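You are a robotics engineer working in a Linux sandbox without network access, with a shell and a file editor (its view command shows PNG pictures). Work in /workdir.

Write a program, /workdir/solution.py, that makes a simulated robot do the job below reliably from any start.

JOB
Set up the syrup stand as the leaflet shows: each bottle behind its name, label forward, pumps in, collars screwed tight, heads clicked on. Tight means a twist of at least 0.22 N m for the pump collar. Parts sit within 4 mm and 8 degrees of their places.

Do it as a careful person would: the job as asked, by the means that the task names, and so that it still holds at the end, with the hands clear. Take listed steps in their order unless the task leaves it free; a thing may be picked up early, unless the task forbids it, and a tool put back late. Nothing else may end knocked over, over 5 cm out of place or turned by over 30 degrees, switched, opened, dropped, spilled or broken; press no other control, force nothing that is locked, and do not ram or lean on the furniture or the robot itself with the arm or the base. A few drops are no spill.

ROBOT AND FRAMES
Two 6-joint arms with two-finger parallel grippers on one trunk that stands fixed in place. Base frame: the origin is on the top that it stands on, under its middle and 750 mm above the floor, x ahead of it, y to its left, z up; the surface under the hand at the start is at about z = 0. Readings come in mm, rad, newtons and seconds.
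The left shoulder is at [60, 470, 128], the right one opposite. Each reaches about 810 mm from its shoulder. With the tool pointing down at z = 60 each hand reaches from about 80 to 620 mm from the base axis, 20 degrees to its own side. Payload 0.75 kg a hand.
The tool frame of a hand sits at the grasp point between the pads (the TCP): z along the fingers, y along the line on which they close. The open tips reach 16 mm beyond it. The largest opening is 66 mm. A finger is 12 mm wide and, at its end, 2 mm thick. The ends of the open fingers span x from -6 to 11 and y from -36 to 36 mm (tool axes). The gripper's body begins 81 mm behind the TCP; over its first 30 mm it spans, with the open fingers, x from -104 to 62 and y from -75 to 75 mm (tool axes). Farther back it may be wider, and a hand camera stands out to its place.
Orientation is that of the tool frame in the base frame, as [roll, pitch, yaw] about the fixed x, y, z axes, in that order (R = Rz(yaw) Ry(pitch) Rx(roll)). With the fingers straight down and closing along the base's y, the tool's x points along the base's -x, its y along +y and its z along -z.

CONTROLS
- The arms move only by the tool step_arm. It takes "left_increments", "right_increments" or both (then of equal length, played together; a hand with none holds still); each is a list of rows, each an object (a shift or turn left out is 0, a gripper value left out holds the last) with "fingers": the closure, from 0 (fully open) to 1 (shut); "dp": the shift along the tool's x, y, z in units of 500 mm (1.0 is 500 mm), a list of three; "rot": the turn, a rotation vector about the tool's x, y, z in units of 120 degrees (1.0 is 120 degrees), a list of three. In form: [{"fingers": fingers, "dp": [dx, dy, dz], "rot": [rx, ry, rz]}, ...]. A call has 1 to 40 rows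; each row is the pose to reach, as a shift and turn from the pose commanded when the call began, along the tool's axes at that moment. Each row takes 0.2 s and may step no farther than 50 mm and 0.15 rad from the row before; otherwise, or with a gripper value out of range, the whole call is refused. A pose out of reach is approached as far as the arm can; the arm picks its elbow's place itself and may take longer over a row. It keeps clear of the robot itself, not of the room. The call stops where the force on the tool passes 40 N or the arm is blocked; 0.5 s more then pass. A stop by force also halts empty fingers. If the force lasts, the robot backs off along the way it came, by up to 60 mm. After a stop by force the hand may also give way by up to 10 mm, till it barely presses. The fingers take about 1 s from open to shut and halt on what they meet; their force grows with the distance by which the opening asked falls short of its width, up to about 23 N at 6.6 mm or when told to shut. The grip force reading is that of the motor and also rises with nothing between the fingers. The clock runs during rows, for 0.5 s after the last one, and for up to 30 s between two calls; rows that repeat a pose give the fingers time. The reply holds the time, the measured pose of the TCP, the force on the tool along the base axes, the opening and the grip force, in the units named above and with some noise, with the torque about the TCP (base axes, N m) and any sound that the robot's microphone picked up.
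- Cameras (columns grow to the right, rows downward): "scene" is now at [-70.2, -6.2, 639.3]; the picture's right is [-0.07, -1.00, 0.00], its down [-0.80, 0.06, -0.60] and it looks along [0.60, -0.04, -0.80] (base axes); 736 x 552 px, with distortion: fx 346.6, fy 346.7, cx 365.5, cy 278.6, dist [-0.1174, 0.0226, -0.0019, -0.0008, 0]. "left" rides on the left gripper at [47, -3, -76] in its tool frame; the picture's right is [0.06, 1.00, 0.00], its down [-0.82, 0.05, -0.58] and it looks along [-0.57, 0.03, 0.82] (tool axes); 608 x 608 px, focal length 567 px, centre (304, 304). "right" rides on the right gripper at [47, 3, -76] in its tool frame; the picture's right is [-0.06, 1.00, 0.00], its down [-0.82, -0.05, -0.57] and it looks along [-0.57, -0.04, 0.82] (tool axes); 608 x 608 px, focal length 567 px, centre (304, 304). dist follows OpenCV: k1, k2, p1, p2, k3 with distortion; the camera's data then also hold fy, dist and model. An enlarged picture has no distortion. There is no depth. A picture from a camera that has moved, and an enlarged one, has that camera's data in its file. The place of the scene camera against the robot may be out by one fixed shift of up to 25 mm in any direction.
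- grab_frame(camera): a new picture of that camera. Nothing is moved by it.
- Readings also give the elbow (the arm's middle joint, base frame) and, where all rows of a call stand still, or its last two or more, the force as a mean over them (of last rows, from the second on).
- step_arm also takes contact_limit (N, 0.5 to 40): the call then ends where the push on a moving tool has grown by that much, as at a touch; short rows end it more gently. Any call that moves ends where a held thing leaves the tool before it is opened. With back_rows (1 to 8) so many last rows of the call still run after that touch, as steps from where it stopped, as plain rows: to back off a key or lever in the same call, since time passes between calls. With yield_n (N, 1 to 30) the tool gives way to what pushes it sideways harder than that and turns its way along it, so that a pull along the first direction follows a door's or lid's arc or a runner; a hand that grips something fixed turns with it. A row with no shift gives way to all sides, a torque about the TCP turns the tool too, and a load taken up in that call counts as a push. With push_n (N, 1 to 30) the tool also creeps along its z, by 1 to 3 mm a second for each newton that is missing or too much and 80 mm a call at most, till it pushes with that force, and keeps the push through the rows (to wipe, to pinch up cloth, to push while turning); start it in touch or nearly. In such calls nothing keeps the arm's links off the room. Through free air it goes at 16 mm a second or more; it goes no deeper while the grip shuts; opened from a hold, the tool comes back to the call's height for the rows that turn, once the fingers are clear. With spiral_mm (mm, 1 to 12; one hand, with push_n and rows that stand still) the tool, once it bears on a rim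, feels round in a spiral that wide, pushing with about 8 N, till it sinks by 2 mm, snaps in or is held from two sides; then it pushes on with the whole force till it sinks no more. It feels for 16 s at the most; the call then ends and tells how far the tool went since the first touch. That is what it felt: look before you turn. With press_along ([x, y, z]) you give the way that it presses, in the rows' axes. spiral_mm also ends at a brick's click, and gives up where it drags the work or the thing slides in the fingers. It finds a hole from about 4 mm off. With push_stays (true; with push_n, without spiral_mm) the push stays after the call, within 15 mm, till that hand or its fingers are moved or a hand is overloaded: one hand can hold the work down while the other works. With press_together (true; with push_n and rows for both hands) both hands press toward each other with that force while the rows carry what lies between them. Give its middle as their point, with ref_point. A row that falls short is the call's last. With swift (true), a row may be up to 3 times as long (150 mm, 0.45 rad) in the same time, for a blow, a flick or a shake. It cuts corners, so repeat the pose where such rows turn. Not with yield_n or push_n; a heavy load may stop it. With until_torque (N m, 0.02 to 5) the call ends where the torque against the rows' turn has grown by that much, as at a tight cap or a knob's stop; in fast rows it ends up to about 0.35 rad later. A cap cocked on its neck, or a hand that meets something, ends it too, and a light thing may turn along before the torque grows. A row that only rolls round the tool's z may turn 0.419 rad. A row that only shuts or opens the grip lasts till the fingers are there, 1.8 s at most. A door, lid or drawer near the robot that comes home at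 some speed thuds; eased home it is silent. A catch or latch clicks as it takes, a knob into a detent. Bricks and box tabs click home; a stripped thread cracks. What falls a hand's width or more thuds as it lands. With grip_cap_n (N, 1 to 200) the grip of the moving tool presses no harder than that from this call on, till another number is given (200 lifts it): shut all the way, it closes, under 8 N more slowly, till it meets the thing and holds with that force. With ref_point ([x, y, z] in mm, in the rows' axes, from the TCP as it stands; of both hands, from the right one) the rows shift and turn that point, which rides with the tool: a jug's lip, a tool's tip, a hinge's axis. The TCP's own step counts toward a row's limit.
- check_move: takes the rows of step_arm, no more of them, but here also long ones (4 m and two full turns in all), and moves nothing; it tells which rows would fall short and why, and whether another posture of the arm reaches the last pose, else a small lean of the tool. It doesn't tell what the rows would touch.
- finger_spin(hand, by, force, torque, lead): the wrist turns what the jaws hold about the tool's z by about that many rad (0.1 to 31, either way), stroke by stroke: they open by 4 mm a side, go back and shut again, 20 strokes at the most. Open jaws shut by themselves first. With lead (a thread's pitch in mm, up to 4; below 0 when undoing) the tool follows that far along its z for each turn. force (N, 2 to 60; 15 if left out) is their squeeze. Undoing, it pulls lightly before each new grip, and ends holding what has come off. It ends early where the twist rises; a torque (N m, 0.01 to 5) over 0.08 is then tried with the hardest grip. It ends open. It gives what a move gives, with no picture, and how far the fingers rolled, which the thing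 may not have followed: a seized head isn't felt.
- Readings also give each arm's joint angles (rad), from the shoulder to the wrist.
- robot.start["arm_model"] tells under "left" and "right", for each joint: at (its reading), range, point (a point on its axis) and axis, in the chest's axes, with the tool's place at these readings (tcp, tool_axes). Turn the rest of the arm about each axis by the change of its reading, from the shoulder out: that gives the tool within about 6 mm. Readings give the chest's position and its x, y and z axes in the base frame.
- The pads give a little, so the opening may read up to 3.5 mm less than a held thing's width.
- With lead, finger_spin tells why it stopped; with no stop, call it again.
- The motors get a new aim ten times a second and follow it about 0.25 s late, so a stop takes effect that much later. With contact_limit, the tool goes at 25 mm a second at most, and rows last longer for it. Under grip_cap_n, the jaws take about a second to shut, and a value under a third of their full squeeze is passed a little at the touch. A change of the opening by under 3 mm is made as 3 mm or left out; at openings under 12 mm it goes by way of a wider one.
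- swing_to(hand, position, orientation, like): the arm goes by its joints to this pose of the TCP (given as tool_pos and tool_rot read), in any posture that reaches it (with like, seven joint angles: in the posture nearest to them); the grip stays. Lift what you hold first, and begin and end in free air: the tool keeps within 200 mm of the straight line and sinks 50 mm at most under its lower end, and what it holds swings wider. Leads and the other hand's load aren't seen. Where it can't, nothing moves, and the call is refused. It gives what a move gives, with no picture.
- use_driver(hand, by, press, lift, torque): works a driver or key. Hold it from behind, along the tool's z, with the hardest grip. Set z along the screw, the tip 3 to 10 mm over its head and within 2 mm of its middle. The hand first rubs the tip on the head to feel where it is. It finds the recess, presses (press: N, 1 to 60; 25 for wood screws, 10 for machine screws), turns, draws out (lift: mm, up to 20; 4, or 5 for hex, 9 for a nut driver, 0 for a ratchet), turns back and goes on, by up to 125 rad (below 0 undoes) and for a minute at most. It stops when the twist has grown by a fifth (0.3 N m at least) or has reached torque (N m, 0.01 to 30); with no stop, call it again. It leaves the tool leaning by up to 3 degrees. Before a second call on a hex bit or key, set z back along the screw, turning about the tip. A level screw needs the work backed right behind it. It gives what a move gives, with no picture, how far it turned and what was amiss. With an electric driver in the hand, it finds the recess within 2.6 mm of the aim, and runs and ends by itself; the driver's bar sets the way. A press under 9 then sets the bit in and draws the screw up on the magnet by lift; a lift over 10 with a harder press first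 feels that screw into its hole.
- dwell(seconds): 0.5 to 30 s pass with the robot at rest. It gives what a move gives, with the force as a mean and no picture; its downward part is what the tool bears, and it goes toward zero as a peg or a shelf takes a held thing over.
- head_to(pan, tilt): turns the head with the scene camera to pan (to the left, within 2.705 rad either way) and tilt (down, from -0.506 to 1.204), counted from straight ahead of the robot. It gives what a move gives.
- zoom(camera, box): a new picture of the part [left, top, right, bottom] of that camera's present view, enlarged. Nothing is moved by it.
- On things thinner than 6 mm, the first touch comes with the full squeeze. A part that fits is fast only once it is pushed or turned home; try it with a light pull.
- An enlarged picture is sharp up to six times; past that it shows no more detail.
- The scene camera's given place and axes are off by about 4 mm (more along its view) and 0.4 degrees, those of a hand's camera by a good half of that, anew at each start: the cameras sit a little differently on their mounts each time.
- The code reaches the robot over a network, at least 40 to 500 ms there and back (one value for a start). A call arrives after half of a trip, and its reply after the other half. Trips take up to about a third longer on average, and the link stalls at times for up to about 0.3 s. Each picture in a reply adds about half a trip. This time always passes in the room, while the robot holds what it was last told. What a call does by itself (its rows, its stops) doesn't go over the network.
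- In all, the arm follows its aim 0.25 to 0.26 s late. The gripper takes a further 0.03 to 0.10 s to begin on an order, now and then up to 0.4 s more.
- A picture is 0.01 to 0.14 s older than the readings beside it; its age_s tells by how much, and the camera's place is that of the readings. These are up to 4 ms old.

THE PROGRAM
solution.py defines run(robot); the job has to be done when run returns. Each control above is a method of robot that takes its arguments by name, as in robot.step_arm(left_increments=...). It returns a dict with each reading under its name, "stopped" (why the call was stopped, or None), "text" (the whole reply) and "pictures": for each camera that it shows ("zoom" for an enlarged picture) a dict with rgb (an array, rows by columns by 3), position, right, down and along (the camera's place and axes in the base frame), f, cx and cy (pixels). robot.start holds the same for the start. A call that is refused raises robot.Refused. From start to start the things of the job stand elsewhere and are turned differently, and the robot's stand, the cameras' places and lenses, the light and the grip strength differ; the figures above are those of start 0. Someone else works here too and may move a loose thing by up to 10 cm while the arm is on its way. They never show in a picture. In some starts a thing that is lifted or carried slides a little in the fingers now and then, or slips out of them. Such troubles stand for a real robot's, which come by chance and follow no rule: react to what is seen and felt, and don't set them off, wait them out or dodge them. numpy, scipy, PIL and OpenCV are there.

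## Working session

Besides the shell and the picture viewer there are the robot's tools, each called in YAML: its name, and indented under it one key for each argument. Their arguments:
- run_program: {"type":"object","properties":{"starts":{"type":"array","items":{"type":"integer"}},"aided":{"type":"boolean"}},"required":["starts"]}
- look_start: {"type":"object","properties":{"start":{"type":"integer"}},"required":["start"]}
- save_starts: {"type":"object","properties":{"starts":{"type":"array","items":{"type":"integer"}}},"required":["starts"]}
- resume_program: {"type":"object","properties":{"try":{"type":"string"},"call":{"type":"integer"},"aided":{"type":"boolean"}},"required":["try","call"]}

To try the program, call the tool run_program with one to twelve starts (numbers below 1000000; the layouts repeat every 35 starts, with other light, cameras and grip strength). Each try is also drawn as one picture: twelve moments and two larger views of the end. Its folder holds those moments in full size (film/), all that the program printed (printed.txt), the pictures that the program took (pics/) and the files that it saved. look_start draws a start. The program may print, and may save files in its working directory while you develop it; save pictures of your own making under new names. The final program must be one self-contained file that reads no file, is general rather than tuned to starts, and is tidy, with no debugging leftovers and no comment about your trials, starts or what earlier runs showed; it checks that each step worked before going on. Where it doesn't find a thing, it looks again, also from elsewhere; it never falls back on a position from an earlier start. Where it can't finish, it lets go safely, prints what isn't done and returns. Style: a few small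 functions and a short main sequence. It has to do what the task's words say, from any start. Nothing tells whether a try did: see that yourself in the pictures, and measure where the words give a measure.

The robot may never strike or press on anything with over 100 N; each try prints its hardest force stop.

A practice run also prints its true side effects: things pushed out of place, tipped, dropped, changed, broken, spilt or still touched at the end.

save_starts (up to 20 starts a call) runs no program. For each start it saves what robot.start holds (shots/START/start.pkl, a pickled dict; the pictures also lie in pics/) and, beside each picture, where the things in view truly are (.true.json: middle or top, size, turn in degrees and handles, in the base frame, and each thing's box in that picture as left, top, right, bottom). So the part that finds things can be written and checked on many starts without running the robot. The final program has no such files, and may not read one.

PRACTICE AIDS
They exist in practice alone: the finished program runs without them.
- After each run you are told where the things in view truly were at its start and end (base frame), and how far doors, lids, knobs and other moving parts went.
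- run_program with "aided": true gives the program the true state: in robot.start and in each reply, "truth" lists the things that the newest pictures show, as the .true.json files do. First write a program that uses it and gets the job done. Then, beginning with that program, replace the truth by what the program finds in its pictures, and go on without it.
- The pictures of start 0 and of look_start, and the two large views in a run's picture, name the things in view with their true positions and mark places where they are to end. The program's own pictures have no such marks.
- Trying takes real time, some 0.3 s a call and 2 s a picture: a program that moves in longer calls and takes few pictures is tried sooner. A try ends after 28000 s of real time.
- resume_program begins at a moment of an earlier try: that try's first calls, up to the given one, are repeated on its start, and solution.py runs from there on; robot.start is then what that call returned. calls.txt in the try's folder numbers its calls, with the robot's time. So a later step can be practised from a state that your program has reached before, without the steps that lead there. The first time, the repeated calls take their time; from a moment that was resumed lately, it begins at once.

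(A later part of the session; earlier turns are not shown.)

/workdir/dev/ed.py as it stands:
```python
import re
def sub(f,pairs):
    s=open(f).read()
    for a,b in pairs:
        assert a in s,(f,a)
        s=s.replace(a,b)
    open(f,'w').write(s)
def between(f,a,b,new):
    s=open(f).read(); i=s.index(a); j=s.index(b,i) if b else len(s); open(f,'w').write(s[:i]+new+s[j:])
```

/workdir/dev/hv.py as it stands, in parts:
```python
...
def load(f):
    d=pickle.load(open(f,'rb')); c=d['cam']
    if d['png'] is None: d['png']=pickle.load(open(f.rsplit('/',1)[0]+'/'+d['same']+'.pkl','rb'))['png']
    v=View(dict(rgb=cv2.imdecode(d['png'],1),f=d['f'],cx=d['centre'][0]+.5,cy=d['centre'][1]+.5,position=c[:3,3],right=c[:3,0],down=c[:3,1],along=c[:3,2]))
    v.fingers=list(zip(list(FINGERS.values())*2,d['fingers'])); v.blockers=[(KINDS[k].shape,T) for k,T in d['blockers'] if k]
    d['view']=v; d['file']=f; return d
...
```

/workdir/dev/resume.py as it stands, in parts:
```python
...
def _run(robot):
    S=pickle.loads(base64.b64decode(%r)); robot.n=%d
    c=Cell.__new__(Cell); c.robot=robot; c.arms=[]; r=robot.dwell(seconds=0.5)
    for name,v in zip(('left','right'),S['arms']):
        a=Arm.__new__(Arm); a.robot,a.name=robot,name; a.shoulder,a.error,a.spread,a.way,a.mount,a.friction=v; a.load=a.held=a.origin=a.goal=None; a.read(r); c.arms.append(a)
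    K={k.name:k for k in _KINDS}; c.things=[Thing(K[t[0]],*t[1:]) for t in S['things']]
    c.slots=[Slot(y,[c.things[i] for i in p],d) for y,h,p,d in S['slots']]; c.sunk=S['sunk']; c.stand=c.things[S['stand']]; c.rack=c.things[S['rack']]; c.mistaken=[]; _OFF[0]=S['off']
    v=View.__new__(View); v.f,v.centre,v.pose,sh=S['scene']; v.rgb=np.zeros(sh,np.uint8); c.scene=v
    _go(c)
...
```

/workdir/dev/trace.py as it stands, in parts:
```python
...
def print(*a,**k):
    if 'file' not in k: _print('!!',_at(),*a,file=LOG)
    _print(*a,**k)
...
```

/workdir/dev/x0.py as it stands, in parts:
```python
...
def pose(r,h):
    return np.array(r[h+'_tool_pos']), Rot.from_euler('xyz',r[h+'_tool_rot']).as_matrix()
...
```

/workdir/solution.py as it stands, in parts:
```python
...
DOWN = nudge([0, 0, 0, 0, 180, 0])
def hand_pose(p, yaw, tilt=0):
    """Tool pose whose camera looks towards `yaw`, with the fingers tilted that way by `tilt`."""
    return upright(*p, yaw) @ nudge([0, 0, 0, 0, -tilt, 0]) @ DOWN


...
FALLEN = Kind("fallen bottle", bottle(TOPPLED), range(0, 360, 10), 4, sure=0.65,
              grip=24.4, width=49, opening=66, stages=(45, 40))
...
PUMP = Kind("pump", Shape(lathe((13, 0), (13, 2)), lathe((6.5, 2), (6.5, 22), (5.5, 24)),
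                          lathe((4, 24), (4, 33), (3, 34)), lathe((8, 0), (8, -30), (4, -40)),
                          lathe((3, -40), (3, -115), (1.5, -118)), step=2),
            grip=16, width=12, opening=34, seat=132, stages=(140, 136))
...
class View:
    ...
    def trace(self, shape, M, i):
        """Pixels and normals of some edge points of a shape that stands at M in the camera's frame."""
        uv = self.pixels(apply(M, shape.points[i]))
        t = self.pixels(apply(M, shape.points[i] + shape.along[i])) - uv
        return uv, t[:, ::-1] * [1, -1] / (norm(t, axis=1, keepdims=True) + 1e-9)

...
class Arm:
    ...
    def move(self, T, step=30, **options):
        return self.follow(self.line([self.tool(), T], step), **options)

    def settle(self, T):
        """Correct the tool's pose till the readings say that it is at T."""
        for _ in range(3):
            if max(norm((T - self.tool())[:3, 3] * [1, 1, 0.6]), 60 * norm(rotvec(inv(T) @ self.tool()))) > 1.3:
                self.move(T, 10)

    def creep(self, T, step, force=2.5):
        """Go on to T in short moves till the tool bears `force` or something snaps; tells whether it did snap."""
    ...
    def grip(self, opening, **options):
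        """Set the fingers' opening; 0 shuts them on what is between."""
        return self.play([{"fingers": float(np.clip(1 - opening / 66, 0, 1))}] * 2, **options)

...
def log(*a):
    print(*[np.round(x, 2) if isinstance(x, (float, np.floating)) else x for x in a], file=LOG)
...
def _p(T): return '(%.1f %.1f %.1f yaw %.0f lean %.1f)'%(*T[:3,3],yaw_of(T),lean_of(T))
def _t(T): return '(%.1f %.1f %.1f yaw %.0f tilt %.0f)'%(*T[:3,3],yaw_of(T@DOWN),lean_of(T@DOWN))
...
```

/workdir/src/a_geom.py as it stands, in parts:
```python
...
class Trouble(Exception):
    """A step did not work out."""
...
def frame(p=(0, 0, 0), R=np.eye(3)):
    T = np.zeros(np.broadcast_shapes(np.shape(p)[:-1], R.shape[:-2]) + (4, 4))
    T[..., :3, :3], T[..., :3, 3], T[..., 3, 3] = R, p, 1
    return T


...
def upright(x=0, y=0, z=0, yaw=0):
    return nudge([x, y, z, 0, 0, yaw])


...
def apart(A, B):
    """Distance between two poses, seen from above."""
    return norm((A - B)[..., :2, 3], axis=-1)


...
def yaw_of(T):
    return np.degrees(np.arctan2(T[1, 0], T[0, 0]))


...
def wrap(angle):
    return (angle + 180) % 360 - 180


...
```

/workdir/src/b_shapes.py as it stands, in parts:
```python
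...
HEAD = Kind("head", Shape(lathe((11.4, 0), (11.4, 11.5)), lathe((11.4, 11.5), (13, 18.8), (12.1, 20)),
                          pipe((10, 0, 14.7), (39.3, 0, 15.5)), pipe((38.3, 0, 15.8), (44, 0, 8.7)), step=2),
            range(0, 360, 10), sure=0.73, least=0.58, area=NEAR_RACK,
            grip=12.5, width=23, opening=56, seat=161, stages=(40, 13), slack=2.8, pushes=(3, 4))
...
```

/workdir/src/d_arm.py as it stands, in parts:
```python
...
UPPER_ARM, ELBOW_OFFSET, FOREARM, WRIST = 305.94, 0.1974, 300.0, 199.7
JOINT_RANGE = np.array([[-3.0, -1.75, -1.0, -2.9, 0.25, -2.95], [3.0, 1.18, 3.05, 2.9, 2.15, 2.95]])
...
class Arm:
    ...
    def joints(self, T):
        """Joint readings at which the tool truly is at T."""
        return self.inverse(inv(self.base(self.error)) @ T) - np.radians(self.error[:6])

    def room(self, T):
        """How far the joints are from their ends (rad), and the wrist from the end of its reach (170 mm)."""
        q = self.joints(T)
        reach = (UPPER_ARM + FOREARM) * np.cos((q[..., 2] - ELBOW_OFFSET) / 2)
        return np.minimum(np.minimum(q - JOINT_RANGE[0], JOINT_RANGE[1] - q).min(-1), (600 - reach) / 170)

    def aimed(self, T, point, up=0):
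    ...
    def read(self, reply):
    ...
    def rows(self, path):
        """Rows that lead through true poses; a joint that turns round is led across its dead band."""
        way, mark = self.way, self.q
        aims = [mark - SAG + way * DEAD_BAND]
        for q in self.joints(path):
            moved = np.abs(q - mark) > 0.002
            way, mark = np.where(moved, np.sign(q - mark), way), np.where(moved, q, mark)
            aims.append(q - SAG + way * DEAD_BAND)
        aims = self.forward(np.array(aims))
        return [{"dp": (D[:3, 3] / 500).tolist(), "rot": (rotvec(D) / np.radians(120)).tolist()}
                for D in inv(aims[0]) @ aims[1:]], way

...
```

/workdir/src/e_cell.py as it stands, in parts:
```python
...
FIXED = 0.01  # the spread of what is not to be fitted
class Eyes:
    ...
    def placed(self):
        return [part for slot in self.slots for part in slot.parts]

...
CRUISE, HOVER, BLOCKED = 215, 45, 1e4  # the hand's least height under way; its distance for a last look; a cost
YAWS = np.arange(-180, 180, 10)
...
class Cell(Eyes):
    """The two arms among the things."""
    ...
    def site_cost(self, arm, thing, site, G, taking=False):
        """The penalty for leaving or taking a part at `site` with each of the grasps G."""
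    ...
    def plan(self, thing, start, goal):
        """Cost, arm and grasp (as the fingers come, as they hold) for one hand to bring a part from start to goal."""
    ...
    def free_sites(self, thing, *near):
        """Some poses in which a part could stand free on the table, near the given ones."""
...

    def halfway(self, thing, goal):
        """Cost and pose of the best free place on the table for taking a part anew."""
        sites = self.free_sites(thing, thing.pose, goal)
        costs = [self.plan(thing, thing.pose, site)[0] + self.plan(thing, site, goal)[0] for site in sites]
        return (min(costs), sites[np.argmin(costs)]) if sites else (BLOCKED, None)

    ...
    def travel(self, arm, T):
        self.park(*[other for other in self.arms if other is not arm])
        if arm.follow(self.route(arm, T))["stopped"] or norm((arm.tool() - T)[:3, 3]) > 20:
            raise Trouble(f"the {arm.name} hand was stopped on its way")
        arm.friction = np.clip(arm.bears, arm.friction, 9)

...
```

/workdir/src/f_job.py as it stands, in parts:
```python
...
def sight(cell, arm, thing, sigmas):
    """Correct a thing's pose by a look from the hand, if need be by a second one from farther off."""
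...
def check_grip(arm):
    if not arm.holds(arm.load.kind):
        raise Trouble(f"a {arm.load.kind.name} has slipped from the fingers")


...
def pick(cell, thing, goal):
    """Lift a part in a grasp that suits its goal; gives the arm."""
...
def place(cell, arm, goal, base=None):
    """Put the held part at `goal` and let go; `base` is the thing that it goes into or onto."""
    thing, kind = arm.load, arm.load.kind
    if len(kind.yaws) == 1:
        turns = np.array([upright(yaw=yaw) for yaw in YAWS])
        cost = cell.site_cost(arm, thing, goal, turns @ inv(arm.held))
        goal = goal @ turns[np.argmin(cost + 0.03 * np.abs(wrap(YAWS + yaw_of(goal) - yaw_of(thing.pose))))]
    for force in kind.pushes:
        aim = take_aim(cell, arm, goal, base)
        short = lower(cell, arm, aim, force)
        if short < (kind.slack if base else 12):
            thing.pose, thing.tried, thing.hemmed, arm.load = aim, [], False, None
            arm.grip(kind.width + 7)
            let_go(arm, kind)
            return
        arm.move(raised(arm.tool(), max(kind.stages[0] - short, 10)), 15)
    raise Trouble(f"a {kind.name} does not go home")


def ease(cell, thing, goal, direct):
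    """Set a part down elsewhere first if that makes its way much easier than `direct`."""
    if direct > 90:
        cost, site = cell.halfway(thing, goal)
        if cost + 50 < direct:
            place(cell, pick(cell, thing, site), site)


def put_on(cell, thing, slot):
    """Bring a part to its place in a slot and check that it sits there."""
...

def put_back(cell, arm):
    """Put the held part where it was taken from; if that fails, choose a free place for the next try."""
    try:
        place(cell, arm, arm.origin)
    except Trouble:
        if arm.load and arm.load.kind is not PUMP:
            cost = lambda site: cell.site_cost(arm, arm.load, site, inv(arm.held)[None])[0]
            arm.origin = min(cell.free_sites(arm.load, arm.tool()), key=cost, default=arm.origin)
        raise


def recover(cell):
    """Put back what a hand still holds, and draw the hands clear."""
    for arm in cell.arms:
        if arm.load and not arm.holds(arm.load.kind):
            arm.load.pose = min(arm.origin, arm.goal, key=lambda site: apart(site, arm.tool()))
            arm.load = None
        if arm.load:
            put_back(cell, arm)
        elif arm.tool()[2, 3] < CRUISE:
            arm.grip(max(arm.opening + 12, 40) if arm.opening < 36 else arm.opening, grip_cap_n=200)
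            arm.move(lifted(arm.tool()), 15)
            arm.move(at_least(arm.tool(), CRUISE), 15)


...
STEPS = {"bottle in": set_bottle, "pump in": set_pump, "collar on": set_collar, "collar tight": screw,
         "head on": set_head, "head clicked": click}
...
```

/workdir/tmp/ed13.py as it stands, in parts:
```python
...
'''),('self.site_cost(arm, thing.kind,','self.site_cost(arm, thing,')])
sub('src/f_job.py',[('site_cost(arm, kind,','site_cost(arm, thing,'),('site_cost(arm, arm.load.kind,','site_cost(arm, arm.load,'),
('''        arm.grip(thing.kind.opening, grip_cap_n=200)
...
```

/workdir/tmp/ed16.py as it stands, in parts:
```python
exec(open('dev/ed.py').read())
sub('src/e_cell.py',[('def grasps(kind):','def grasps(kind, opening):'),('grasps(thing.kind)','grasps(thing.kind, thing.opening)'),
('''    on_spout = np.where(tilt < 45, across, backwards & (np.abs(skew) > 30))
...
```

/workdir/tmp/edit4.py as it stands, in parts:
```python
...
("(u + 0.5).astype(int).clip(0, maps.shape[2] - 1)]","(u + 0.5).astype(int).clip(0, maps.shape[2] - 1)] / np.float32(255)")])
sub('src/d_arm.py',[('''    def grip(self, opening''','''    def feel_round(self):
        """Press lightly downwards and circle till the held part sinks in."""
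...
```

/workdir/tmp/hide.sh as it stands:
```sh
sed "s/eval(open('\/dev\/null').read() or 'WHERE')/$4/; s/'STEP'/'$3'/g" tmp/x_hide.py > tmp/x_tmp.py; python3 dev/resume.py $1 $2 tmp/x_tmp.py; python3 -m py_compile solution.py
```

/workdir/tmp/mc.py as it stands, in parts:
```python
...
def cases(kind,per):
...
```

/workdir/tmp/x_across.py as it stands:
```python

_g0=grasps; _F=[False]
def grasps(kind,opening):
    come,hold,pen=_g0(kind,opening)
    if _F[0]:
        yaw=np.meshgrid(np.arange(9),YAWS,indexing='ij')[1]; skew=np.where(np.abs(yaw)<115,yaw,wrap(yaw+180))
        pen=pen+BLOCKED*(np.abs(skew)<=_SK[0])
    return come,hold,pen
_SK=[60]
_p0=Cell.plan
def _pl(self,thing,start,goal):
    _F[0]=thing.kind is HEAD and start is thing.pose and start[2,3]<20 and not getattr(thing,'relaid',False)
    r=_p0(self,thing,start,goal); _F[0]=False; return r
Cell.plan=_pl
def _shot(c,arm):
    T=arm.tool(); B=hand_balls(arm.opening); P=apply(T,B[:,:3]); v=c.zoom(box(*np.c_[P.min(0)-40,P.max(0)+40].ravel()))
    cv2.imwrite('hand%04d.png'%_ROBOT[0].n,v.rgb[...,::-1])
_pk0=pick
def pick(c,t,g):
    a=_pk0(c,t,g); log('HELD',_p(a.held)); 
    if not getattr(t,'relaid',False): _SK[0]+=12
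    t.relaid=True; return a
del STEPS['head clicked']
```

```bash
cd /workdir && python3 - <<'EOF'
import sys; sys.path.insert(0,'dev')
from ed import *
sub('src/d_arm.py',[
('''        """How far the joints are from their ends (rad), and the wrist from the end of its reach (170 mm)."""
        q = self.joints(T)
        reach = (UPPER_ARM + FOREARM) * np.cos((q[..., 2] - ELBOW_OFFSET) / 2)
        return np.minimum(np.minimum(q - JOINT_RANGE[0], JOINT_RANGE[1] - q).min(-1), (600 - reach) / 170)
''','''        """How far the joints are from their ends (rad), and the arm from full stretch and from the mast (170 mm)."""
        q, (x, y, _) = self.joints(T), (T[..., :3, 3] - WRIST * T[..., :3, 2]).T
        reach = (UPPER_ARM + FOREARM) * np.cos((q[..., 2] - ELBOW_OFFSET) / 2)
        free = np.minimum(600 - reach, np.hypot(x, np.maximum(y * np.sign(self.shoulder[1]), 0)) - 75)
        return np.minimum(np.minimum(q - JOINT_RANGE[0], JOINT_RANGE[1] - q).min(-1), free / 170)
'''),
("        for q in self.joints(path):\n","        for q in np.minimum(self.joints(path), JOINT_RANGE[1] + 0.035):\n"),
])
sub('src/e_cell.py',[
('''    def halfway(self, thing, goal):
        """Cost and pose of the best free place on the table for taking a part anew."""
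        sites = self.free_sites(thing, thing.pose, goal)
        costs = [self.plan(thing, thing.pose, site)[0] + self.plan(thing, site, goal)[0] for site in sites]
''','''    def leaving(self, arm, goal):
        """Cost and pose for leaving the held part at a goal; a round one is turned as suits the hand."""
        yaws = YAWS if len(arm.load.kind.yaws) == 1 else np.zeros(1)
        turns = np.array([upright(yaw=yaw) for yaw in yaws])
        cost = self.site_cost(arm, arm.load, goal, turns @ inv(arm.held))
        best = np.argmin(cost + 0.03 * np.abs(wrap(yaws + yaw_of(goal) - yaw_of(arm.load.pose))))
        return cost[best], goal @ turns[best]

    def halfway(self, thing, goal, arm=None):
        """Cost and pose of the best free place on the table for taking anew a part, which `arm` may hold already."""
        sites = self.free_sites(thing, thing.pose, goal)
        costs = [(self.leaving(arm, site) if arm else self.plan(thing, thing.pose, site))[0]
                 + self.plan(thing, site, goal)[0] for site in sites]
'''),
("        return (min(costs), sites[np.argmin(costs)]) if sites else (BLOCKED, None)","        return (min(costs), sites[np.argmin(costs)]) if sites else (BLOCKED, thing.pose)"),
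])
sub('src/f_job.py',[
('''    if len(kind.yaws) == 1:
        turns = np.array([upright(yaw=yaw) for yaw in YAWS])
        cost = cell.site_cost(arm, thing, goal, turns @ inv(arm.held))
        goal = goal @ turns[np.argmin(cost + 0.03 * np.abs(wrap(YAWS + yaw_of(goal) - yaw_of(thing.pose))))]
''','''    cost, goal = cell.leaving(arm, goal)
    if cost > BLOCKED:
        raise Trouble(f"a {kind.name} cannot be put down the way it is held")
'''),
('''            place(cell, pick(cell, thing, site), site)


def put_on''','''            arm = pick(cell, thing, site)
            place(cell, arm, cell.halfway(thing, goal, arm)[1])


def put_on'''),
])
EOF
grep -n "free_sites\|halfway" src/*.py dev/*.py tmp/mc.py
```

```text
src/e_cell.py:271:    def free_sites(self, thing, *near):
src/e_cell.py:290:    def halfway(self, thing, goal, arm=None):
src/e_cell.py:292:        sites = self.free_sites(thing, thing.pose, goal)
src/f_job.py:140:        cost, site = cell.halfway(thing, goal)
src/f_job.py:143:            place(cell, arm, cell.halfway(thing, goal, arm)[1])
src/f_job.py:169:            arm.origin = min(cell.free_sites(arm.load, arm.tool()), key=cost, default=arm.origin)
src/f_job.py:237:    sites = [site @ inv(TOPPLED) for site in cell.free_sites(bottle, bottle.pose)]
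dev/trace.py:52:_wrap(Cell,'halfway',lambda r,st,c,t,g:log('   halfway',r[0],r[1] is not None and _p(r[1])))
```

```bash
cd /workdir && python3 - <<'EOF'
import sys; sys.path.insert(0,'dev')
from ed import *
sub('src/e_cell.py',[("if sites else (BLOCKED, thing.pose)","if sites else (BLOCKED, arm and arm.origin)")])
between('src/f_job.py','def put_back','def recover','''def put_back(cell, arm):
    """Put the held part where it was taken from or, failing that, on a free place."""
    try:
        place(cell, arm, arm.origin)
    except Trouble:
        if not arm.load or arm.load.kind is PUMP:
            raise
        check_grip(arm)
        arm.origin = cell.halfway(arm.load, arm.goal, arm)[1]
        place(cell, arm, arm.origin)


''')
sub('dev/trace.py',[("lambda r,st,c,t,g:log('   halfway'","lambda r,st,c,t,g,*a:log('   halfway'")])
sub('dev/resume.py',[("v.rgb=np.zeros(sh,np.uint8);","v.rgb=np.zeros(sh,np.uint8); v.fingers=[];")])
EOF
python3 dev/resume.py runs/041_start243 553 tmp/x_across.py; python3 -m py_compile solution.py
```

```text
(no output)
```

resume_program:
  try: "041_start243"
  call: 553
  aided: true

```text
start 243: the program ran to its end; ended at 2868 s after 570 calls; force stops 0; side effects: none; picture: runs/050_start243/film.png
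truly, at the start (base frame, mm): vanilla syrup middle [192.0, 200.0, 66.0], turned -101.0 degrees; dip pump middle [383.0, -255.0, 82.0], turned -90.0 degrees; cherry syrup middle [311.0, 126.0, 66.0], turned -108.0 degrees; dip pump middle [383.0, -310.0, 82.0], turned -90.0 degrees; mint syrup middle [174.0, -28.0, 66.0], turned -87.0 degrees; dip pump middle [383.0, -365.0, 82.0], turned -90.0 degrees; pump collar middle [80.0, -184.0, 10.0], turned -97.0 degrees; pump head middle [170.0, -389.0, 10.0], turned 19.0 degrees; pump collar middle [164.0, -252.0, 10.0], turned -95.0 degrees; pump head middle [239.0, -326.0, 10.0], turned -3.0 degrees; pump collar middle [318.0, -256.0, 10.0], turned -104.0 degrees; pump head middle [284.0, -368.0, 10.0], turned -6.0 degrees; crank middle [391.0, 401.0, 19.0], turned -93.0 degrees; domed thumb nut middle [333.0, 470.0, 10.0], turned -90.0 degrees; mill case middle [313.0, 610.0, 53.0], turned -90.0 degrees; mill leaflet middle [567.0, 610.0, 133.0], turned -90.0 degrees
truly, at the end (base frame, mm): vanilla syrup middle [263.0, 4.0, 76.0], turned -90.0 degrees; dip pump middle [263.0, -166.0, 100.0], turned -94.0 degrees; cherry syrup middle [263.0, -80.0, 76.0], turned -92.0 degrees; dip pump middle [263.0, -81.0, 100.0], turned 70.0 degrees; mint syrup middle [263.0, -165.0, 76.0], turned -93.0 degrees; dip pump middle [263.0, 4.0, 100.0], turned -89.0 degrees; pump collar middle [263.0, 4.0, 140.0], turned -60.0 degrees; pump head middle [170.0, -388.0, 10.0], turned 20.0 degrees; pump collar middle [263.0, -80.0, 140.0], turned -108.0 degrees; pump head middle [246.0, -80.0, 183.0], turned -91.0 degrees; pump collar middle [263.0, -165.0, 140.0], turned -116.0 degrees; pump head middle [299.0, -369.0, 9.0], turned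 55.0 degrees; syrup stand middle [263.0, -80.0, 17.0], turned -90.0 degrees; mill case middle [313.0, 610.0, 53.0], turned -90.0 degrees; domed thumb nut middle [333.0, 470.0, 10.0], turned -90.0 degrees; thumb nut middle [263.0, 470.0, 9.0], turned -90.0 degrees
Trying again: the fingers met something on their way to a head.
Trying again: a head is not where it should be.
Trying again: a head is out of reach.
Trying again: a head is out of reach.
Trying again: a head is out of reach.
Trying again: a head is out of reach.
Trying again: a head is out of reach.
Trying again: a head is out of reach.
Trying again: a head is out of reach.
Trying again: a head is out of reach.
CRASH Trouble('a head is out of reach')
```

```bash
cd /workdir && grep -v "track S\|settle" runs/050_start243/log.txt | cut -c1-200 | head -120
```

```text
== #554 t866 head on 85
   halfway 323.11 (150.0 -80.0 0.0 yaw 90 lean 0.0)
   #554 t866 PICK head (157.0 -383.9 0.0 yaw -70 lean 0.0) cost 261
   #556 t887 travel right (184.6 -384.0 52.1 yaw 180 tilt 45)
    #557 t887 sight H o001_head (155.1 -382.9 -0.0 yaw -66 lean 0.0) moved [-1.9  1.  -0. ] [ 0.  -0.   4.2] sup 0.67 ERR [-3.2  2.2 -0. ] yaw 5 TILT 0
      [561 step_arm t=892] right hand out of reach, approached as far as the arm can: row 2 (row 2: the arm would meet the robot's body; short by 6.0 mm and 0.0 rad)  
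     #561 t892 creep 3  off [4.5 0.1 4.2] z/F 12.6/5 6.5/4 4.2/5 lat 12.9 6.7 4.5
!! #561 t892 Trying again: the fingers met something on their way to a head.
== #569 t913 head on 0
   halfway 85.77 (150.0 -200.0 0.0 yaw 0 lean 0.0)
   #569 t913 PICK head (233.0 -320.7 0.1 yaw -99 lean 0.0) cost 81
   #571 t930 travel right (208.8 -307.5 52.2 yaw -29 tilt 45)
    #572 t930 sight H o003_head (232.6 -321.2 0.0 yaw -98 lean 0.0) moved [-0.4 -0.6 -0.1] [ 0.  -0.   0.6] sup 0.65 ERR [-3.7 -0.4  0. ] yaw -5 TILT 0
     #576 t936 creep 3  off [-0.1  0.3  0. ] z/F 12.9/4 6.4/3 0.0/2 lat 12.4 6.1 0.3
    #577 t936 sight H o004_head (230.3 -320.5 0.1 yaw -86 lean 0.0) moved [-2.3  0.7  0.1] [-0.   0.  11.9] sup 0.65 ERR [-4.6 -0.8  0.1] yaw -10 TILT 0
    #583 t944 gauge H o005_head (167.7 -290.2 71.3 yaw -56 lean 0.2) moved [ 1.2 -1.7  0.1] [ 0.3 -0.3 -0.1] sup 0.58 ERR [-1.1  0.3  0.3] yaw 1 TILT 0
    #583 t944 gauge H o006_head (167.8 -290.3 71.2 yaw -56 lean 0.2) moved [ 1.3 -1.8  0.1] [ 0.3 -0.4  0.2] sup 0.58 ERR [-1.   0.3  0.3] yaw 1 TILT 0
   #583 t944 PICKED head right open 21.8 grip pt [ 6.2 -1.   3.4]
HELD (15.0 -1.0 12.3 yaw -143 lean 44.6)
   halfway 1.7 (150.0 -240.0 0.0 yaw 90 lean 0.0)
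   #585 t960 travel right (148.2 -238.7 59.3 yaw 118 tilt 45)
    #586 t960 gauge H o007_head (150.1 -241.2 35.1 yaw 90 lean 2.2) moved [ 0.1 -0.3 -0.3] [-0.1  1.1 -0.4] sup 0.62 ERR [-0.9  1.8  0.5] yaw -0 TILT 2
    #586 t960 gauge H o008_head (150.2 -241.3 35.1 yaw 90 lean 2.4) moved [ 0.2 -0.5 -0.2] [-0.1  1.3  0.4] sup 0.65 ERR [-1.   1.7  0.5] yaw 0 TILT 2
    #589 t963 gauge H o009_head (147.4 -241.2 11.9 yaw 90 lean 0.6) moved [ 0.  -0.3  0. ] [-0.   0.3  0.1] sup 0.65 ERR [-1.6  0.6 -0.2] yaw 0 TILT 0
    #589 t963 gauge H o010_head (147.4 -241.2 11.9 yaw 91 lean 0.9) moved [ 0.1 -0.3  0.1] [0.  0.5 1.1] sup 0.70 ERR [-1.9  0.6 -0.3] yaw 1 TILT 0
     #600 t975 creep 8  off [ 0.1 -0.2  5.5] z/F 16.0/3 13.2/3 12.0/4 7.8/2 7.0/3 5.1/5 4.0/12 5.5/-2 lat 1.0 0.8 0.6 1.1 0.2
    #601 t975 gauge H o011_head (149.1 -240.7 2.2 yaw 90 lean 0.6) moved [-0.1 -0.2  0.2] [ 0.1  0.7 -0.1] sup 0.69 ERR [-2.   1.1  0. ] yaw 1 TILT 0
    #601 t975 gauge H o012_head (149.1 -240.9 2.2 yaw 84 lean 0.8) moved [-0.  -0.4  0.2] [ 0.3  0.9 -5.6] sup 0.75 ERR [-0.3  0.8 -0. ] yaw -5 TILT 0
   #604 t980 PICK head (150.0 -240.0 0.0 yaw 90 lean 0.0) cost 1
   #607 t991 travel right (150.0 -240.0 65.5 yaw 70 tilt 0)
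    #608 t991 sight H o013_head (150.2 -241.1 -0.1 yaw 90 lean 0.0) moved [ 0.2 -1.1 -0.1] [-0.   0.   0.4] sup 0.90 ERR [-0.9  0.6 -0.1] yaw -1 TILT 0
     #612 t996 creep 3  off [0.9 0.1 0.3] z/F 17.5/4 9.7/5 0.3/5 lat 0.4 0.9 0.9
    #613 t996 sight H o014_head (150.1 -241.4 0.1 yaw 91 lean 0.0) moved [-0.1 -0.3  0.2] [-0.   0.   0.1] sup 0.77 ERR [-1.1  0.3  0.1] yaw -0 TILT 0
    #616 t1000 gauge H o015_head (151.5 -242.1 40.8 yaw 91 lean 0.4) moved [1.1 0.2 0.9] [0.3 0.  1. ] sup 0.70 ERR [-0.8  0.6 -0.2] yaw 0 TILT 0
    #616 t1000 gauge H o016_head (151.5 -242.2 41.2 yaw 92 lean 0.2) moved [1.1 0.  1.2] [ 0.1 -0.   2.2] sup 0.71 ERR [-1.1  0.4  0.2] yaw 1 TILT 0
   #616 t1000 PICKED head right open 22.4 grip pt [-0.2 -1.   7.2]
HELD (-0.1 -0.9 19.7 yaw 159 lean 0.5)
   #617 t1008 travel right (245.0 -86.5 230.7 yaw 158 tilt 0)
    #619 t1008 gauge H o018_head (243.2 -83.9 206.8 yaw -180 lean 0.5) moved [-0.1  0.1 -0.2] [0.  0.2 0.3] sup 0.75 ERR [ 0.7  0.4 -0.1] yaw 0 TILT 1
    #619 t1008 gauge H o019_head (243.2 -83.9 206.8 yaw -180 lean 0.5) moved [-0.1  0.1 -0.2] [0.  0.2 0.3] sup 0.74 ERR [ 0.7  0.4 -0.2] yaw 0 TILT 1
    #619 t1008 take_aim H o020_collar (258.1 -90.8 132.2 yaw -0 lean 0.0) moved [-0.3  0.8  0.7] [ 0. -0. -0.] sup 0.94 ERR [0.1 0.3 1.7] yaw 0 TILT 0
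    #622 t1012 gauge H o021_head (256.2 -90.1 186.4 yaw 180 lean 0.4) moved [ 0.  0. -0.] [-0.2 -0.   0.1] sup 0.76 ERR [-0.3  0.   0.4] yaw -0 TILT 1
    #622 t1012 gauge H o022_head (256.2 -90.1 186.4 yaw 180 lean 0.4) moved [-0.  0. -0.] [-0.2 -0.1  0.1] sup 0.76 ERR [-0.3  0.   0.4] yaw -0 TILT 1
     #632 t1023 creep 7  off [0.1 0.1 5.9] z/F 13.8/4 10.6/4 8.2/1 7.7/1 7.5/5 5.9/8 5.9/2 lat 0.3 0.9 0.7 0.4 0.2
    #633 t1023 gauge H o023_head (257.6 -91.5 173.2 yaw 179 lean 0.7) moved [ 0.1 -0.   0. ] [ 0.1  0.5 -0.1] sup 0.74 ERR [-0.  -0.2  0. ] yaw 0 TILT 0
    #633 t1023 gauge H o024_head (257.7 -91.6 173.2 yaw 179 lean 0.9) moved [ 0.2 -0.   0. ] [ 0.2  0.7 -0.1] sup 0.72 ERR [-0.  -0.2 -0. ] yaw 0 TILT 0
    #637 t1028 sight H o025_head (257.8 -91.4 172.9 yaw 179 lean 0.9) moved [-0.3 -0.5  1.2] [-0.1  0.9 -0.4] sup 0.76 ERR [ 0.1  0.  -0.4] yaw 0 TILT 1
    #637 t1028 sight H o026_head (257.9 -91.4 173.2 yaw 179 lean 1.1) moved [-0.2 -0.6  1.5] [-0.2  1.1 -0.4] sup 0.78 ERR [ 0.3 -0.  -0.1] yaw 0 TILT 1
== #637 t1028 head on -85
   halfway 114.74 (150.0 -220.0 0.0 yaw 0 lean 0.0)
   #637 t1028 PICK head (278.5 -362.5 -0.1 yaw -99 lean 0.0) cost 110
   #640 t1049 travel right (252.4 -353.4 52.0 yaw -19 tilt 45)
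    #641 t1049 sight H o027_head (278.8 -363.2 -0.5 yaw -101 lean 0.0) moved [ 0.3 -0.7 -0.3] [-0.  0. -2.] sup 0.67 ERR [-3.4 -0.2 -0.5] yaw -5 TILT 0
     #645 t1054 creep 3  off [-0.   0.9  0.7] z/F 12.8/3 6.8/2 0.7/3 lat 12.8 5.7 0.9
    #646 t1054 sight H o028_head (276.9 -362.8 -2.8 yaw -101 lean 0.0) moved [-1.9  0.4 -2.3] [ 0.  -0.   0.6] sup 0.27 ERR [-20.2   1.1  -1.8] yaw -66 TILT 85
    #648 t1056 sight H o029_head (278.0 -362.9 -2.0 yaw -102 lean 0.0) moved [-0.7  0.3 -1.6] [-0.   0.  -1.1] sup 0.27 ERR [-19.5   1.2  -1. ] yaw -67 TILT 85
!! #648 t1056 Trying again: a head is not where it should be.
#655 t1068 FOUND head []
== #655 t1068 head on 85
   #656 t1082 travel right (310.1 -441.7 215.0 yaw 4 tilt 0)
#657 t1082 FOUND head []
   #658 t1087 travel right (382.3 -340.2 215.0 yaw 21 tilt 15)
#659 t1087 FOUND head []
   #660 t1092 travel right (252.3 -244.2 215.0 yaw 48 tilt 0)
#661 t1092 FOUND head []
   #663 t1104 travel left (278.9 1.8 215.0 yaw -64 tilt 15)
#664 t1104 FOUND head []
   #665 t1110 travel left (238.0 145.7 215.0 yaw -60 tilt 0)
#666 t1110 FOUND head []
   #668 t1121 travel right (129.4 -413.5 215.0 yaw 33 tilt 0)
#669 t1121 FOUND head []
   #670 t1129 travel right (139.8 -456.6 215.0 yaw 4 tilt 15)
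#671 t1129 FOUND head []
   #672 t1136 travel right (95.5 -355.3 215.0 yaw 68 tilt 0)
#673 t1136 FOUND head []
   #674 t1146 travel right (188.4 -360.6 215.0 yaw -2 tilt 15)
#675 t1146 FOUND head []
   #676 t1155 travel right (40.7 -329.9 215.0 yaw 94 tilt 0)
#677 t1155 FOUND head []
   #679 t1169 travel left (285.2 66.0 215.0 yaw -80 tilt 0)
#680 t1169 FOUND head []
   #681 t1176 travel left (144.0 289.4 215.0 yaw -63 tilt 0)
#682 t1176 FOUND head []
   #683 t1183 travel left (51.8 309.8 215.0 yaw -90 tilt 0)
#684 t1183 FOUND head []
   #685 t1189 travel left (43.6 92.6 215.0 yaw -90 tilt 30)
#686 t1189 FOUND head []
   #687 t1196 travel left (198.2 290.2 215.0 yaw -50 tilt 0)
#688 t1196 FOUND head []
   #690 t1207 travel right (121.7 -373.1 215.0 yaw 53 tilt 0)
#691 t1207 FOUND head []
   #693 t1222 travel left (71.8 70.3 215.0 yaw -86 tilt 30)
#694 t1222 FOUND head []
   #696 t1237 travel right (37.7 -209.8 215.0 yaw 93 tilt 0)
#697 t1237 FOUND head []
   #699 t1251 travel left (39.1 210.1 215.0 yaw -93 tilt 0)
#700 t1251 FOUND head []
   #702 t1264 travel right (328.8 -180.4 215.0 yaw 46 tilt 0)
#703 t1264 FOUND head []
   halfway 10106.03 (150.0 -260.0 0.0 yaw 180 lean 0.0)
   #703 t1264 PICK head (155.1 -382.9 -0.0 yaw -66 lean 0.0) cost 10048
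!! #703 t1264 Trying again: a head is out of reach.
#710 t1281 FOUND head []
== #710 t1281 head on -85
   #711 t1297 travel right (310.1 -441.7 215.0 yaw 4 tilt 0)
#712 t1297 FOUND head []
   #713 t1302 travel right (382.3 -340.2 215.0 yaw 21 tilt 15)
#714 t1302 FOUND head []
   #715 t1307 travel right (252.3 -244.2 215.0 yaw 48 tilt 0)
#716 t1307 FOUND head []
   #718 t1319 travel left (278.9 1.8 215.0 yaw -64 tilt 15)
#719 t1319 FOUND head []
   #720 t1326 travel left (238.0 145.7 215.0 yaw -60 tilt 0)
#721 t1326 FOUND head []
   #723 t1338 travel right (129.4 -413.5 215.0 yaw 33 tilt 0)
#724 t1338 FOUND head []
   #725 t1346 travel right (380.3 -389.3 215.0 yaw 13 tilt 15)
#726 t1346 FOUND head []
   #727 t1351 travel right (139.8 -456.6 215.0 yaw 4 tilt 15)
#728 t1351 FOUND head []
```

```bash
cd /workdir && cat tmp/mc.py; nproc
```

```text
import sys
args=sys.argv[1:]; sys.argv=sys.argv[:1]
exec(open('dev/plan_test.py').read())
def full(n,kind):
    c=make(n); c.things=[t for t in c.things if t.kind not in (BOTTLE,PUMP) and (kind is COLLAR or t.kind is not COLLAR)]
    for s in c.slots:
        for k in (BOTTLE,PUMP)+((COLLAR,) if kind is HEAD else ()):
            s.parts.append(Thing(k,c.seat(s,k.seat))); c.things.append(s.parts[-1])
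    return c
def cases(kind,per):
  rng=np.random.default_rng(1)
  for n in range(35):
    c=full(n,kind)
    for t in c.loose(kind):
        P0=t.pose; k=0
        while k<per:
            a,d=rng.uniform(0,6.283),rng.uniform(55,100)
            t.pose=upright(P0[0,3]+d*np.cos(a),P0[1,3]+d*np.sin(a),0,yaw_of(P0)+rng.uniform(-30,30))
            if c.gaps(apply(t.pose,kind.shape.sparse),t).min()<6: continue
            k+=1; yield n,c,t
        t.pose=P0
if __name__=='__main__':
  kind={'C':COLLAR,'H':HEAD}[args[0]]; come,hold,pen=grasps(kind,kind.opening); out=[]
  for n,c,t in cases(kind,int(args[1])):
    known=c.things; c.things=[x for x in known if x.kind is not kind or x is t or x in c.placed()]
    f=lambda:min((c.site_cost(a,t,t.pose,come,taking=True)+pen).min() for a in c.arms if apart(t.pose,frame(a.shoulder))<750)
    cost=f()
    if cost>BLOCKED:
        t.hemmed=True; narrow=f(); t.hemmed=False
    c.things=known
    out.append(cost)
    if cost>BLOCKED: print(n,t.pose[:2,3].round(),'rack',(t.pose-c.rack.pose)[:2,3].round(),'yaw',round(yaw_of(t.pose)),'narrow',round(narrow))
  out=np.array(out); print(len(out),'blocked',(out>BLOCKED).mean(),'>120',(out>120).mean())
2
```

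```bash
cd /workdir && cat > tmp/mc2.py <<'EOF'
import sys
A=sys.argv[1:]; src=open('tmp/mc.py').read().split("if __name__")[0]; exec(src)
kind=HEAD; out=[]
yaw=np.meshgrid(np.arange(9),YAWS,indexing='ij')[1]; skew=np.abs(np.where(np.abs(yaw)<115,yaw,wrap(yaw+180)))
for n,c,t in cases(kind,4):
    known=c.things; c.things=[x for x in known if x.kind is not kind or x is t or x in c.placed()]
    def f():
        come,hold,pen=grasps(kind,t.opening)
        C=np.min([(c.site_cost(a,t,t.pose,come,taking=True)+pen) for a in c.arms if apart(t.pose,frame(a.shoulder))<750],0)
        return [C[skew<=s].min() for s in (60,70,180)]
    r=f()
    if r[0]>BLOCKED:
        t.hemmed=True; r2=f(); t.hemmed=False
        print(n,t.pose[:2,3].round(),'rack',(t.pose-c.rack.pose)[:2,3].round(),'yaw',round(yaw_of(t.pose)),np.round(r),np.round(r2))
    c.things=known; out.append(r)
out=np.array(out); print(len(out),(out>BLOCKED).mean(0)*100,'across preferred although others free',((out[:,0]<BLOCKED)&(out[:,2]<out[:,0])).mean()*100)
EOF
time python3 tmp/mc2.py | tail -40
```

```text
0 [ 388. -268.] rack [ 5. 42.] yaw -61 [10119. 10119. 10119.] [295. 290. 251.]
1 [ 369. -295.] rack [-14.  15.] yaw -110 [10090. 10090.   160.] [10086. 10086.   136.]
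4 [ 356. -326.] rack [-27. -16.] yaw -107 [10111. 10111.   103.] [311. 311. 103.]
4 [ 364. -288.] rack [-19.  22.] yaw -107 [10096. 10096.   158.] [10089. 10089.   130.]
4 [ 380. -335.] rack [ -3. -25.] yaw -104 [10377. 10377.   168.] [10377. 10345.   137.]
7 [ 327. -202.] rack [-56. 108.] yaw -107 [10282. 10282. 10282.] [304. 304. 304.]
8 [ 150. -399.] rack [-233.  -89.] yaw 119 [10485. 10080. 10080.] [10201. 10080. 10080.]
8 [ 376. -285.] rack [-7. 25.] yaw -101 [10381. 10381.   232.] [10389. 10389.   143.]
9 [ 342. -218.] rack [-41.  92.] yaw -87 [10279. 10279. 10227.] [279. 279. 279.]
9 [ 406. -335.] rack [ 23. -25.] yaw -126 [10111. 10111. 10111.] [278. 278. 278.]
10 [ 370. -292.] rack [-13.  18.] yaw -114 [10094. 10094.   193.] [10080. 10080.   152.]
15 [ 361. -248.] rack [-22.  12.] yaw -98 [10107. 10107.   122.] [10107. 10107.   113.]
15 [ 376. -257.] rack [-7.  3.] yaw -82 [10282.   151.   120.] [282. 110. 110.]
18 [ 380. -284.] rack [ -3. -24.] yaw -117 [10190. 10190.   173.] [10109. 10109.   150.]
18 [ 394. -246.] rack [11. 14.] yaw -107 [10120. 10120.   215.] [10120. 10120.   161.]
22 [ 349. -268.] rack [-34.  42.] yaw -109 [10089. 10089.   261.] [241. 241. 221.]
23 [ 401. -309.] rack [18.  1.] yaw -88 [10554. 10554.   209.] [10693. 10278.   209.]
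23 [ 429. -319.] rack [46. -9.] yaw -87 [10090. 10090. 10090.] [279. 279. 279.]
26 [ 384. -318.] rack [ 1. -8.] yaw -103 [10626. 10463.   151.] [10702. 10463.   151.]
27 [ 350. -316.] rack [-33.  -6.] yaw -113 [10078. 10078.   114.] [247. 247. 113.]
27 [ 366. -312.] rack [-17.  -2.] yaw -97 [10443. 10342.   107.] [10691.   342.   103.]
27 [ 370. -313.] rack [-13.  -3.] yaw -99 [10479. 10479.   110.] [10704. 10537.   110.]
31 [ 401. -285.] rack [18. 25.] yaw 97 [10397. 10397. 10258.] [10420. 10420.   192.]
31 [ 413. -317.] rack [30. -7.] yaw 84 [10609. 10609. 10442.] [10434. 10434. 10434.]
32 [ 392. -315.] rack [ 9. -5.] yaw -93 [10502. 10502.   146.] [10502. 10502.   146.]
420 [5.95 5.71 1.9 ] across preferred although others free 0.9523809523809524
real	0m33.066s
user	0m39.663s
sys	0m0.403s
```

```bash
cd /workdir && python3 - <<'EOF'
import sys; sys.path.insert(0,'dev')
from ed import *
between('src/e_cell.py','@cache\ndef grasps','class Cell','''@cache
def grasps(kind, opening):
    """Tool poses in a part's frame, by tilt and yaw: as the fingers come, as they hold, and a penalty.

    Fingers that come at a head askew push its spout aside as they shut. If it lies right across their way, slanting
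    ones can go in deeper and turn it first."""
    tilts = np.arange(-60, 61, 15) if kind is FALLEN else [0, 10, -10, 20, -20, 30, -30, 45, 55]
    tilt, yaw = np.meshgrid(tilts, [0, 180] if kind is FALLEN else YAWS, indexing="ij")
    skew = np.where(np.abs(yaw) < 115, yaw, wrap(yaw + 180)) * (kind is HEAD)
    across, backwards = np.abs(skew) > 60, np.abs(yaw) > 115
    tool = lambda turn, lean, deep: (upright(yaw=turn) @ hand_pose([12 * deep, 0, kind.grip - 1.5 * deep], 0, lean)
                                     @ upright(z=-8 - abs(lean) / 15))
    come, hold = (np.vectorize(tool, signature="(),(),()->(4,4)")(turn, tilt, across)
                  for turn in (yaw, yaw - skew + skew.clip(-40, 40)))
    overhang = 11 + 0.3 * np.where(backwards, tilt, -tilt)  # of a finger, on the spout's side
    on_spout = opening / 2 * np.cos(np.radians(skew)) - 3.1 < overhang * np.abs(np.sin(np.radians(skew)))
    barred = np.where(across, tilt < 45, on_spout)
    return come, hold, 0.8 * np.abs(tilt) + np.maximum(np.abs(skew) - 25, 0) + 100 * across + BLOCKED * barred


''')
between('src/f_job.py','def approach','def pick','''def turn_spout(cell, arm, head, grasp):
    """Come in level with slanting fingers, so that a tip pushes the spout of a head out of their way."""
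    T = head.pose @ grasp
    behind = frame(-60 * T[:3, 2] * (1, 1, 0)) @ T
    arm.move(behind, 10)
    arm.settle(behind)
    arm.creep(T, 8)
    arm.move(T @ upright(z=-HOVER), 10)
    sight(cell, arm, head, (4, 4, 1, FIXED, FIXED, 10))


def approach(cell, thing, goal):
    """Bring the hand that suits a part and its goal over the part; gives the arm and the grasp."""
    for _ in range(4):
        cost, arm, come, hold = cell.plan(thing, thing.pose, goal)
        if cost > BLOCKED:
            break
        expected, lean = thing.pose, FIXED if thing.pose[2, 3] < 150 else 3
        arm.grip(thing.opening, grip_cap_n=200)
        thing.tried.append((arm, come))
        cell.travel(arm, thing.pose @ come @ upright(z=-HOVER))
        sight(cell, arm, thing, (4, 4, 2, lean, lean, 4))
        if abs(yaw_of(inv(expected) @ thing.pose)) < 12:
            if thing.kind is not HEAD or not 65 < abs(yaw_of(come @ DOWN)) < 115:
                return arm, come, hold
            turn_spout(cell, arm, thing, come)
        thing.tried.pop()
    thing.hemmed = True
    raise Trouble(f"a {thing.kind.name} is out of reach")


''')
EOF
cat > tmp/x_across.py <<'EOF'

_g0=grasps; _F=[False]
def grasps(kind,opening):
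    come,hold,pen=_g0(kind,opening)
    if _F[0]:
        yaw=np.meshgrid(np.arange(9),YAWS,indexing='ij')[1]; skew=np.where(np.abs(yaw)<115,yaw,wrap(yaw+180))
        pen=pen+BLOCKED*(np.abs(skew)!=_SK[0])
    return come,hold,pen
_SK=[80,110,90,100,70]
_p0=Cell.plan
def _pl(self,thing,start,goal):
    _F[0]=thing.kind is HEAD and start is thing.pose and start[2,3]<20 and not getattr(thing,'relaid',False) and start[0,3]>190
    r=_p0(self,thing,start,goal); _F[0]=False; return r
Cell.plan=_pl
_ts0=turn_spout
def turn_spout(c,a,t,g):
    log('TURN',_t(g),_p(t.pose)); t.relaid=True; _SK.pop(0); _ts0(c,a,t,g); log('TURNED',_p(t.pose))
del STEPS['head clicked']
EOF
python3 dev/resume.py runs/041_start243 553 tmp/x_across.py; python3 -m py_compile solution.py
```

```text
(no output)
```

resume_program:
  try: "041_start243"
  call: 553
  aided: true

```text
start 243: the program ran to its end; ended at 1157 s after 146 calls; force stops 0; side effects: none; picture: runs/051_start243/film.png
truly, at the start (base frame, mm): vanilla syrup middle [192.0, 200.0, 66.0], turned -101.0 degrees; dip pump middle [383.0, -255.0, 82.0], turned -90.0 degrees; cherry syrup middle [311.0, 126.0, 66.0], turned -108.0 degrees; dip pump middle [383.0, -310.0, 82.0], turned -90.0 degrees; mint syrup middle [174.0, -28.0, 66.0], turned -87.0 degrees; dip pump middle [383.0, -365.0, 82.0], turned -90.0 degrees; pump collar middle [80.0, -184.0, 10.0], turned -97.0 degrees; pump head middle [170.0, -389.0, 10.0], turned 19.0 degrees; pump collar middle [164.0, -252.0, 10.0], turned -95.0 degrees; pump head middle [239.0, -326.0, 10.0], turned -3.0 degrees; pump collar middle [318.0, -256.0, 10.0], turned -104.0 degrees; pump head middle [284.0, -368.0, 10.0], turned -6.0 degrees;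 crank middle [391.0, 401.0, 19.0], turned -93.0 degrees; domed thumb nut middle [333.0, 470.0, 10.0], turned -90.0 degrees; mill case middle [313.0, 610.0, 53.0], turned -90.0 degrees; mill leaflet middle [567.0, 610.0, 133.0], turned -90.0 degrees
truly, at the end (base frame, mm): vanilla syrup middle [263.0, 4.0, 76.0], turned -90.0 degrees; dip pump middle [263.0, -166.0, 100.0], turned -94.0 degrees; cherry syrup middle [263.0, -80.0, 76.0], turned -92.0 degrees; dip pump middle [263.0, -81.0, 100.0], turned 71.0 degrees; mint syrup middle [263.0, -165.0, 76.0], turned -93.0 degrees; dip pump middle [263.0, 4.0, 100.0], turned -89.0 degrees; pump collar middle [263.0, 4.0, 140.0], turned -60.0 degrees; pump head middle [246.0, 5.0, 182.0], turned -91.0 degrees; pump collar middle [263.0, -80.0, 140.0], turned -108.0 degrees; pump head middle [246.0, -81.0, 181.0], turned -90.0 degrees; pump collar middle [263.0, -165.0, 140.0], turned -116.0 degrees; pump head middle [284.0, -368.0, 10.0], turned -6.0 degrees; mill case middle [313.0, 610.0, 53.0], turned -90.0 degrees; domed thumb nut middle [333.0, 470.0, 10.0], turned -90.0 degrees; thumb nut middle [263.0, 470.0, 9.0], turned -90.0 degrees; crank middle [391.0, 401.0, 19.0], turned -93.0 degrees
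Trying again: a head is out of reach.
Trying again: a head is out of reach.
Trying again: a head is out of reach.
Trying again: a head is out of reach.
Trying again: a head is out of reach.
CRASH Trouble('a head is out of reach')
```

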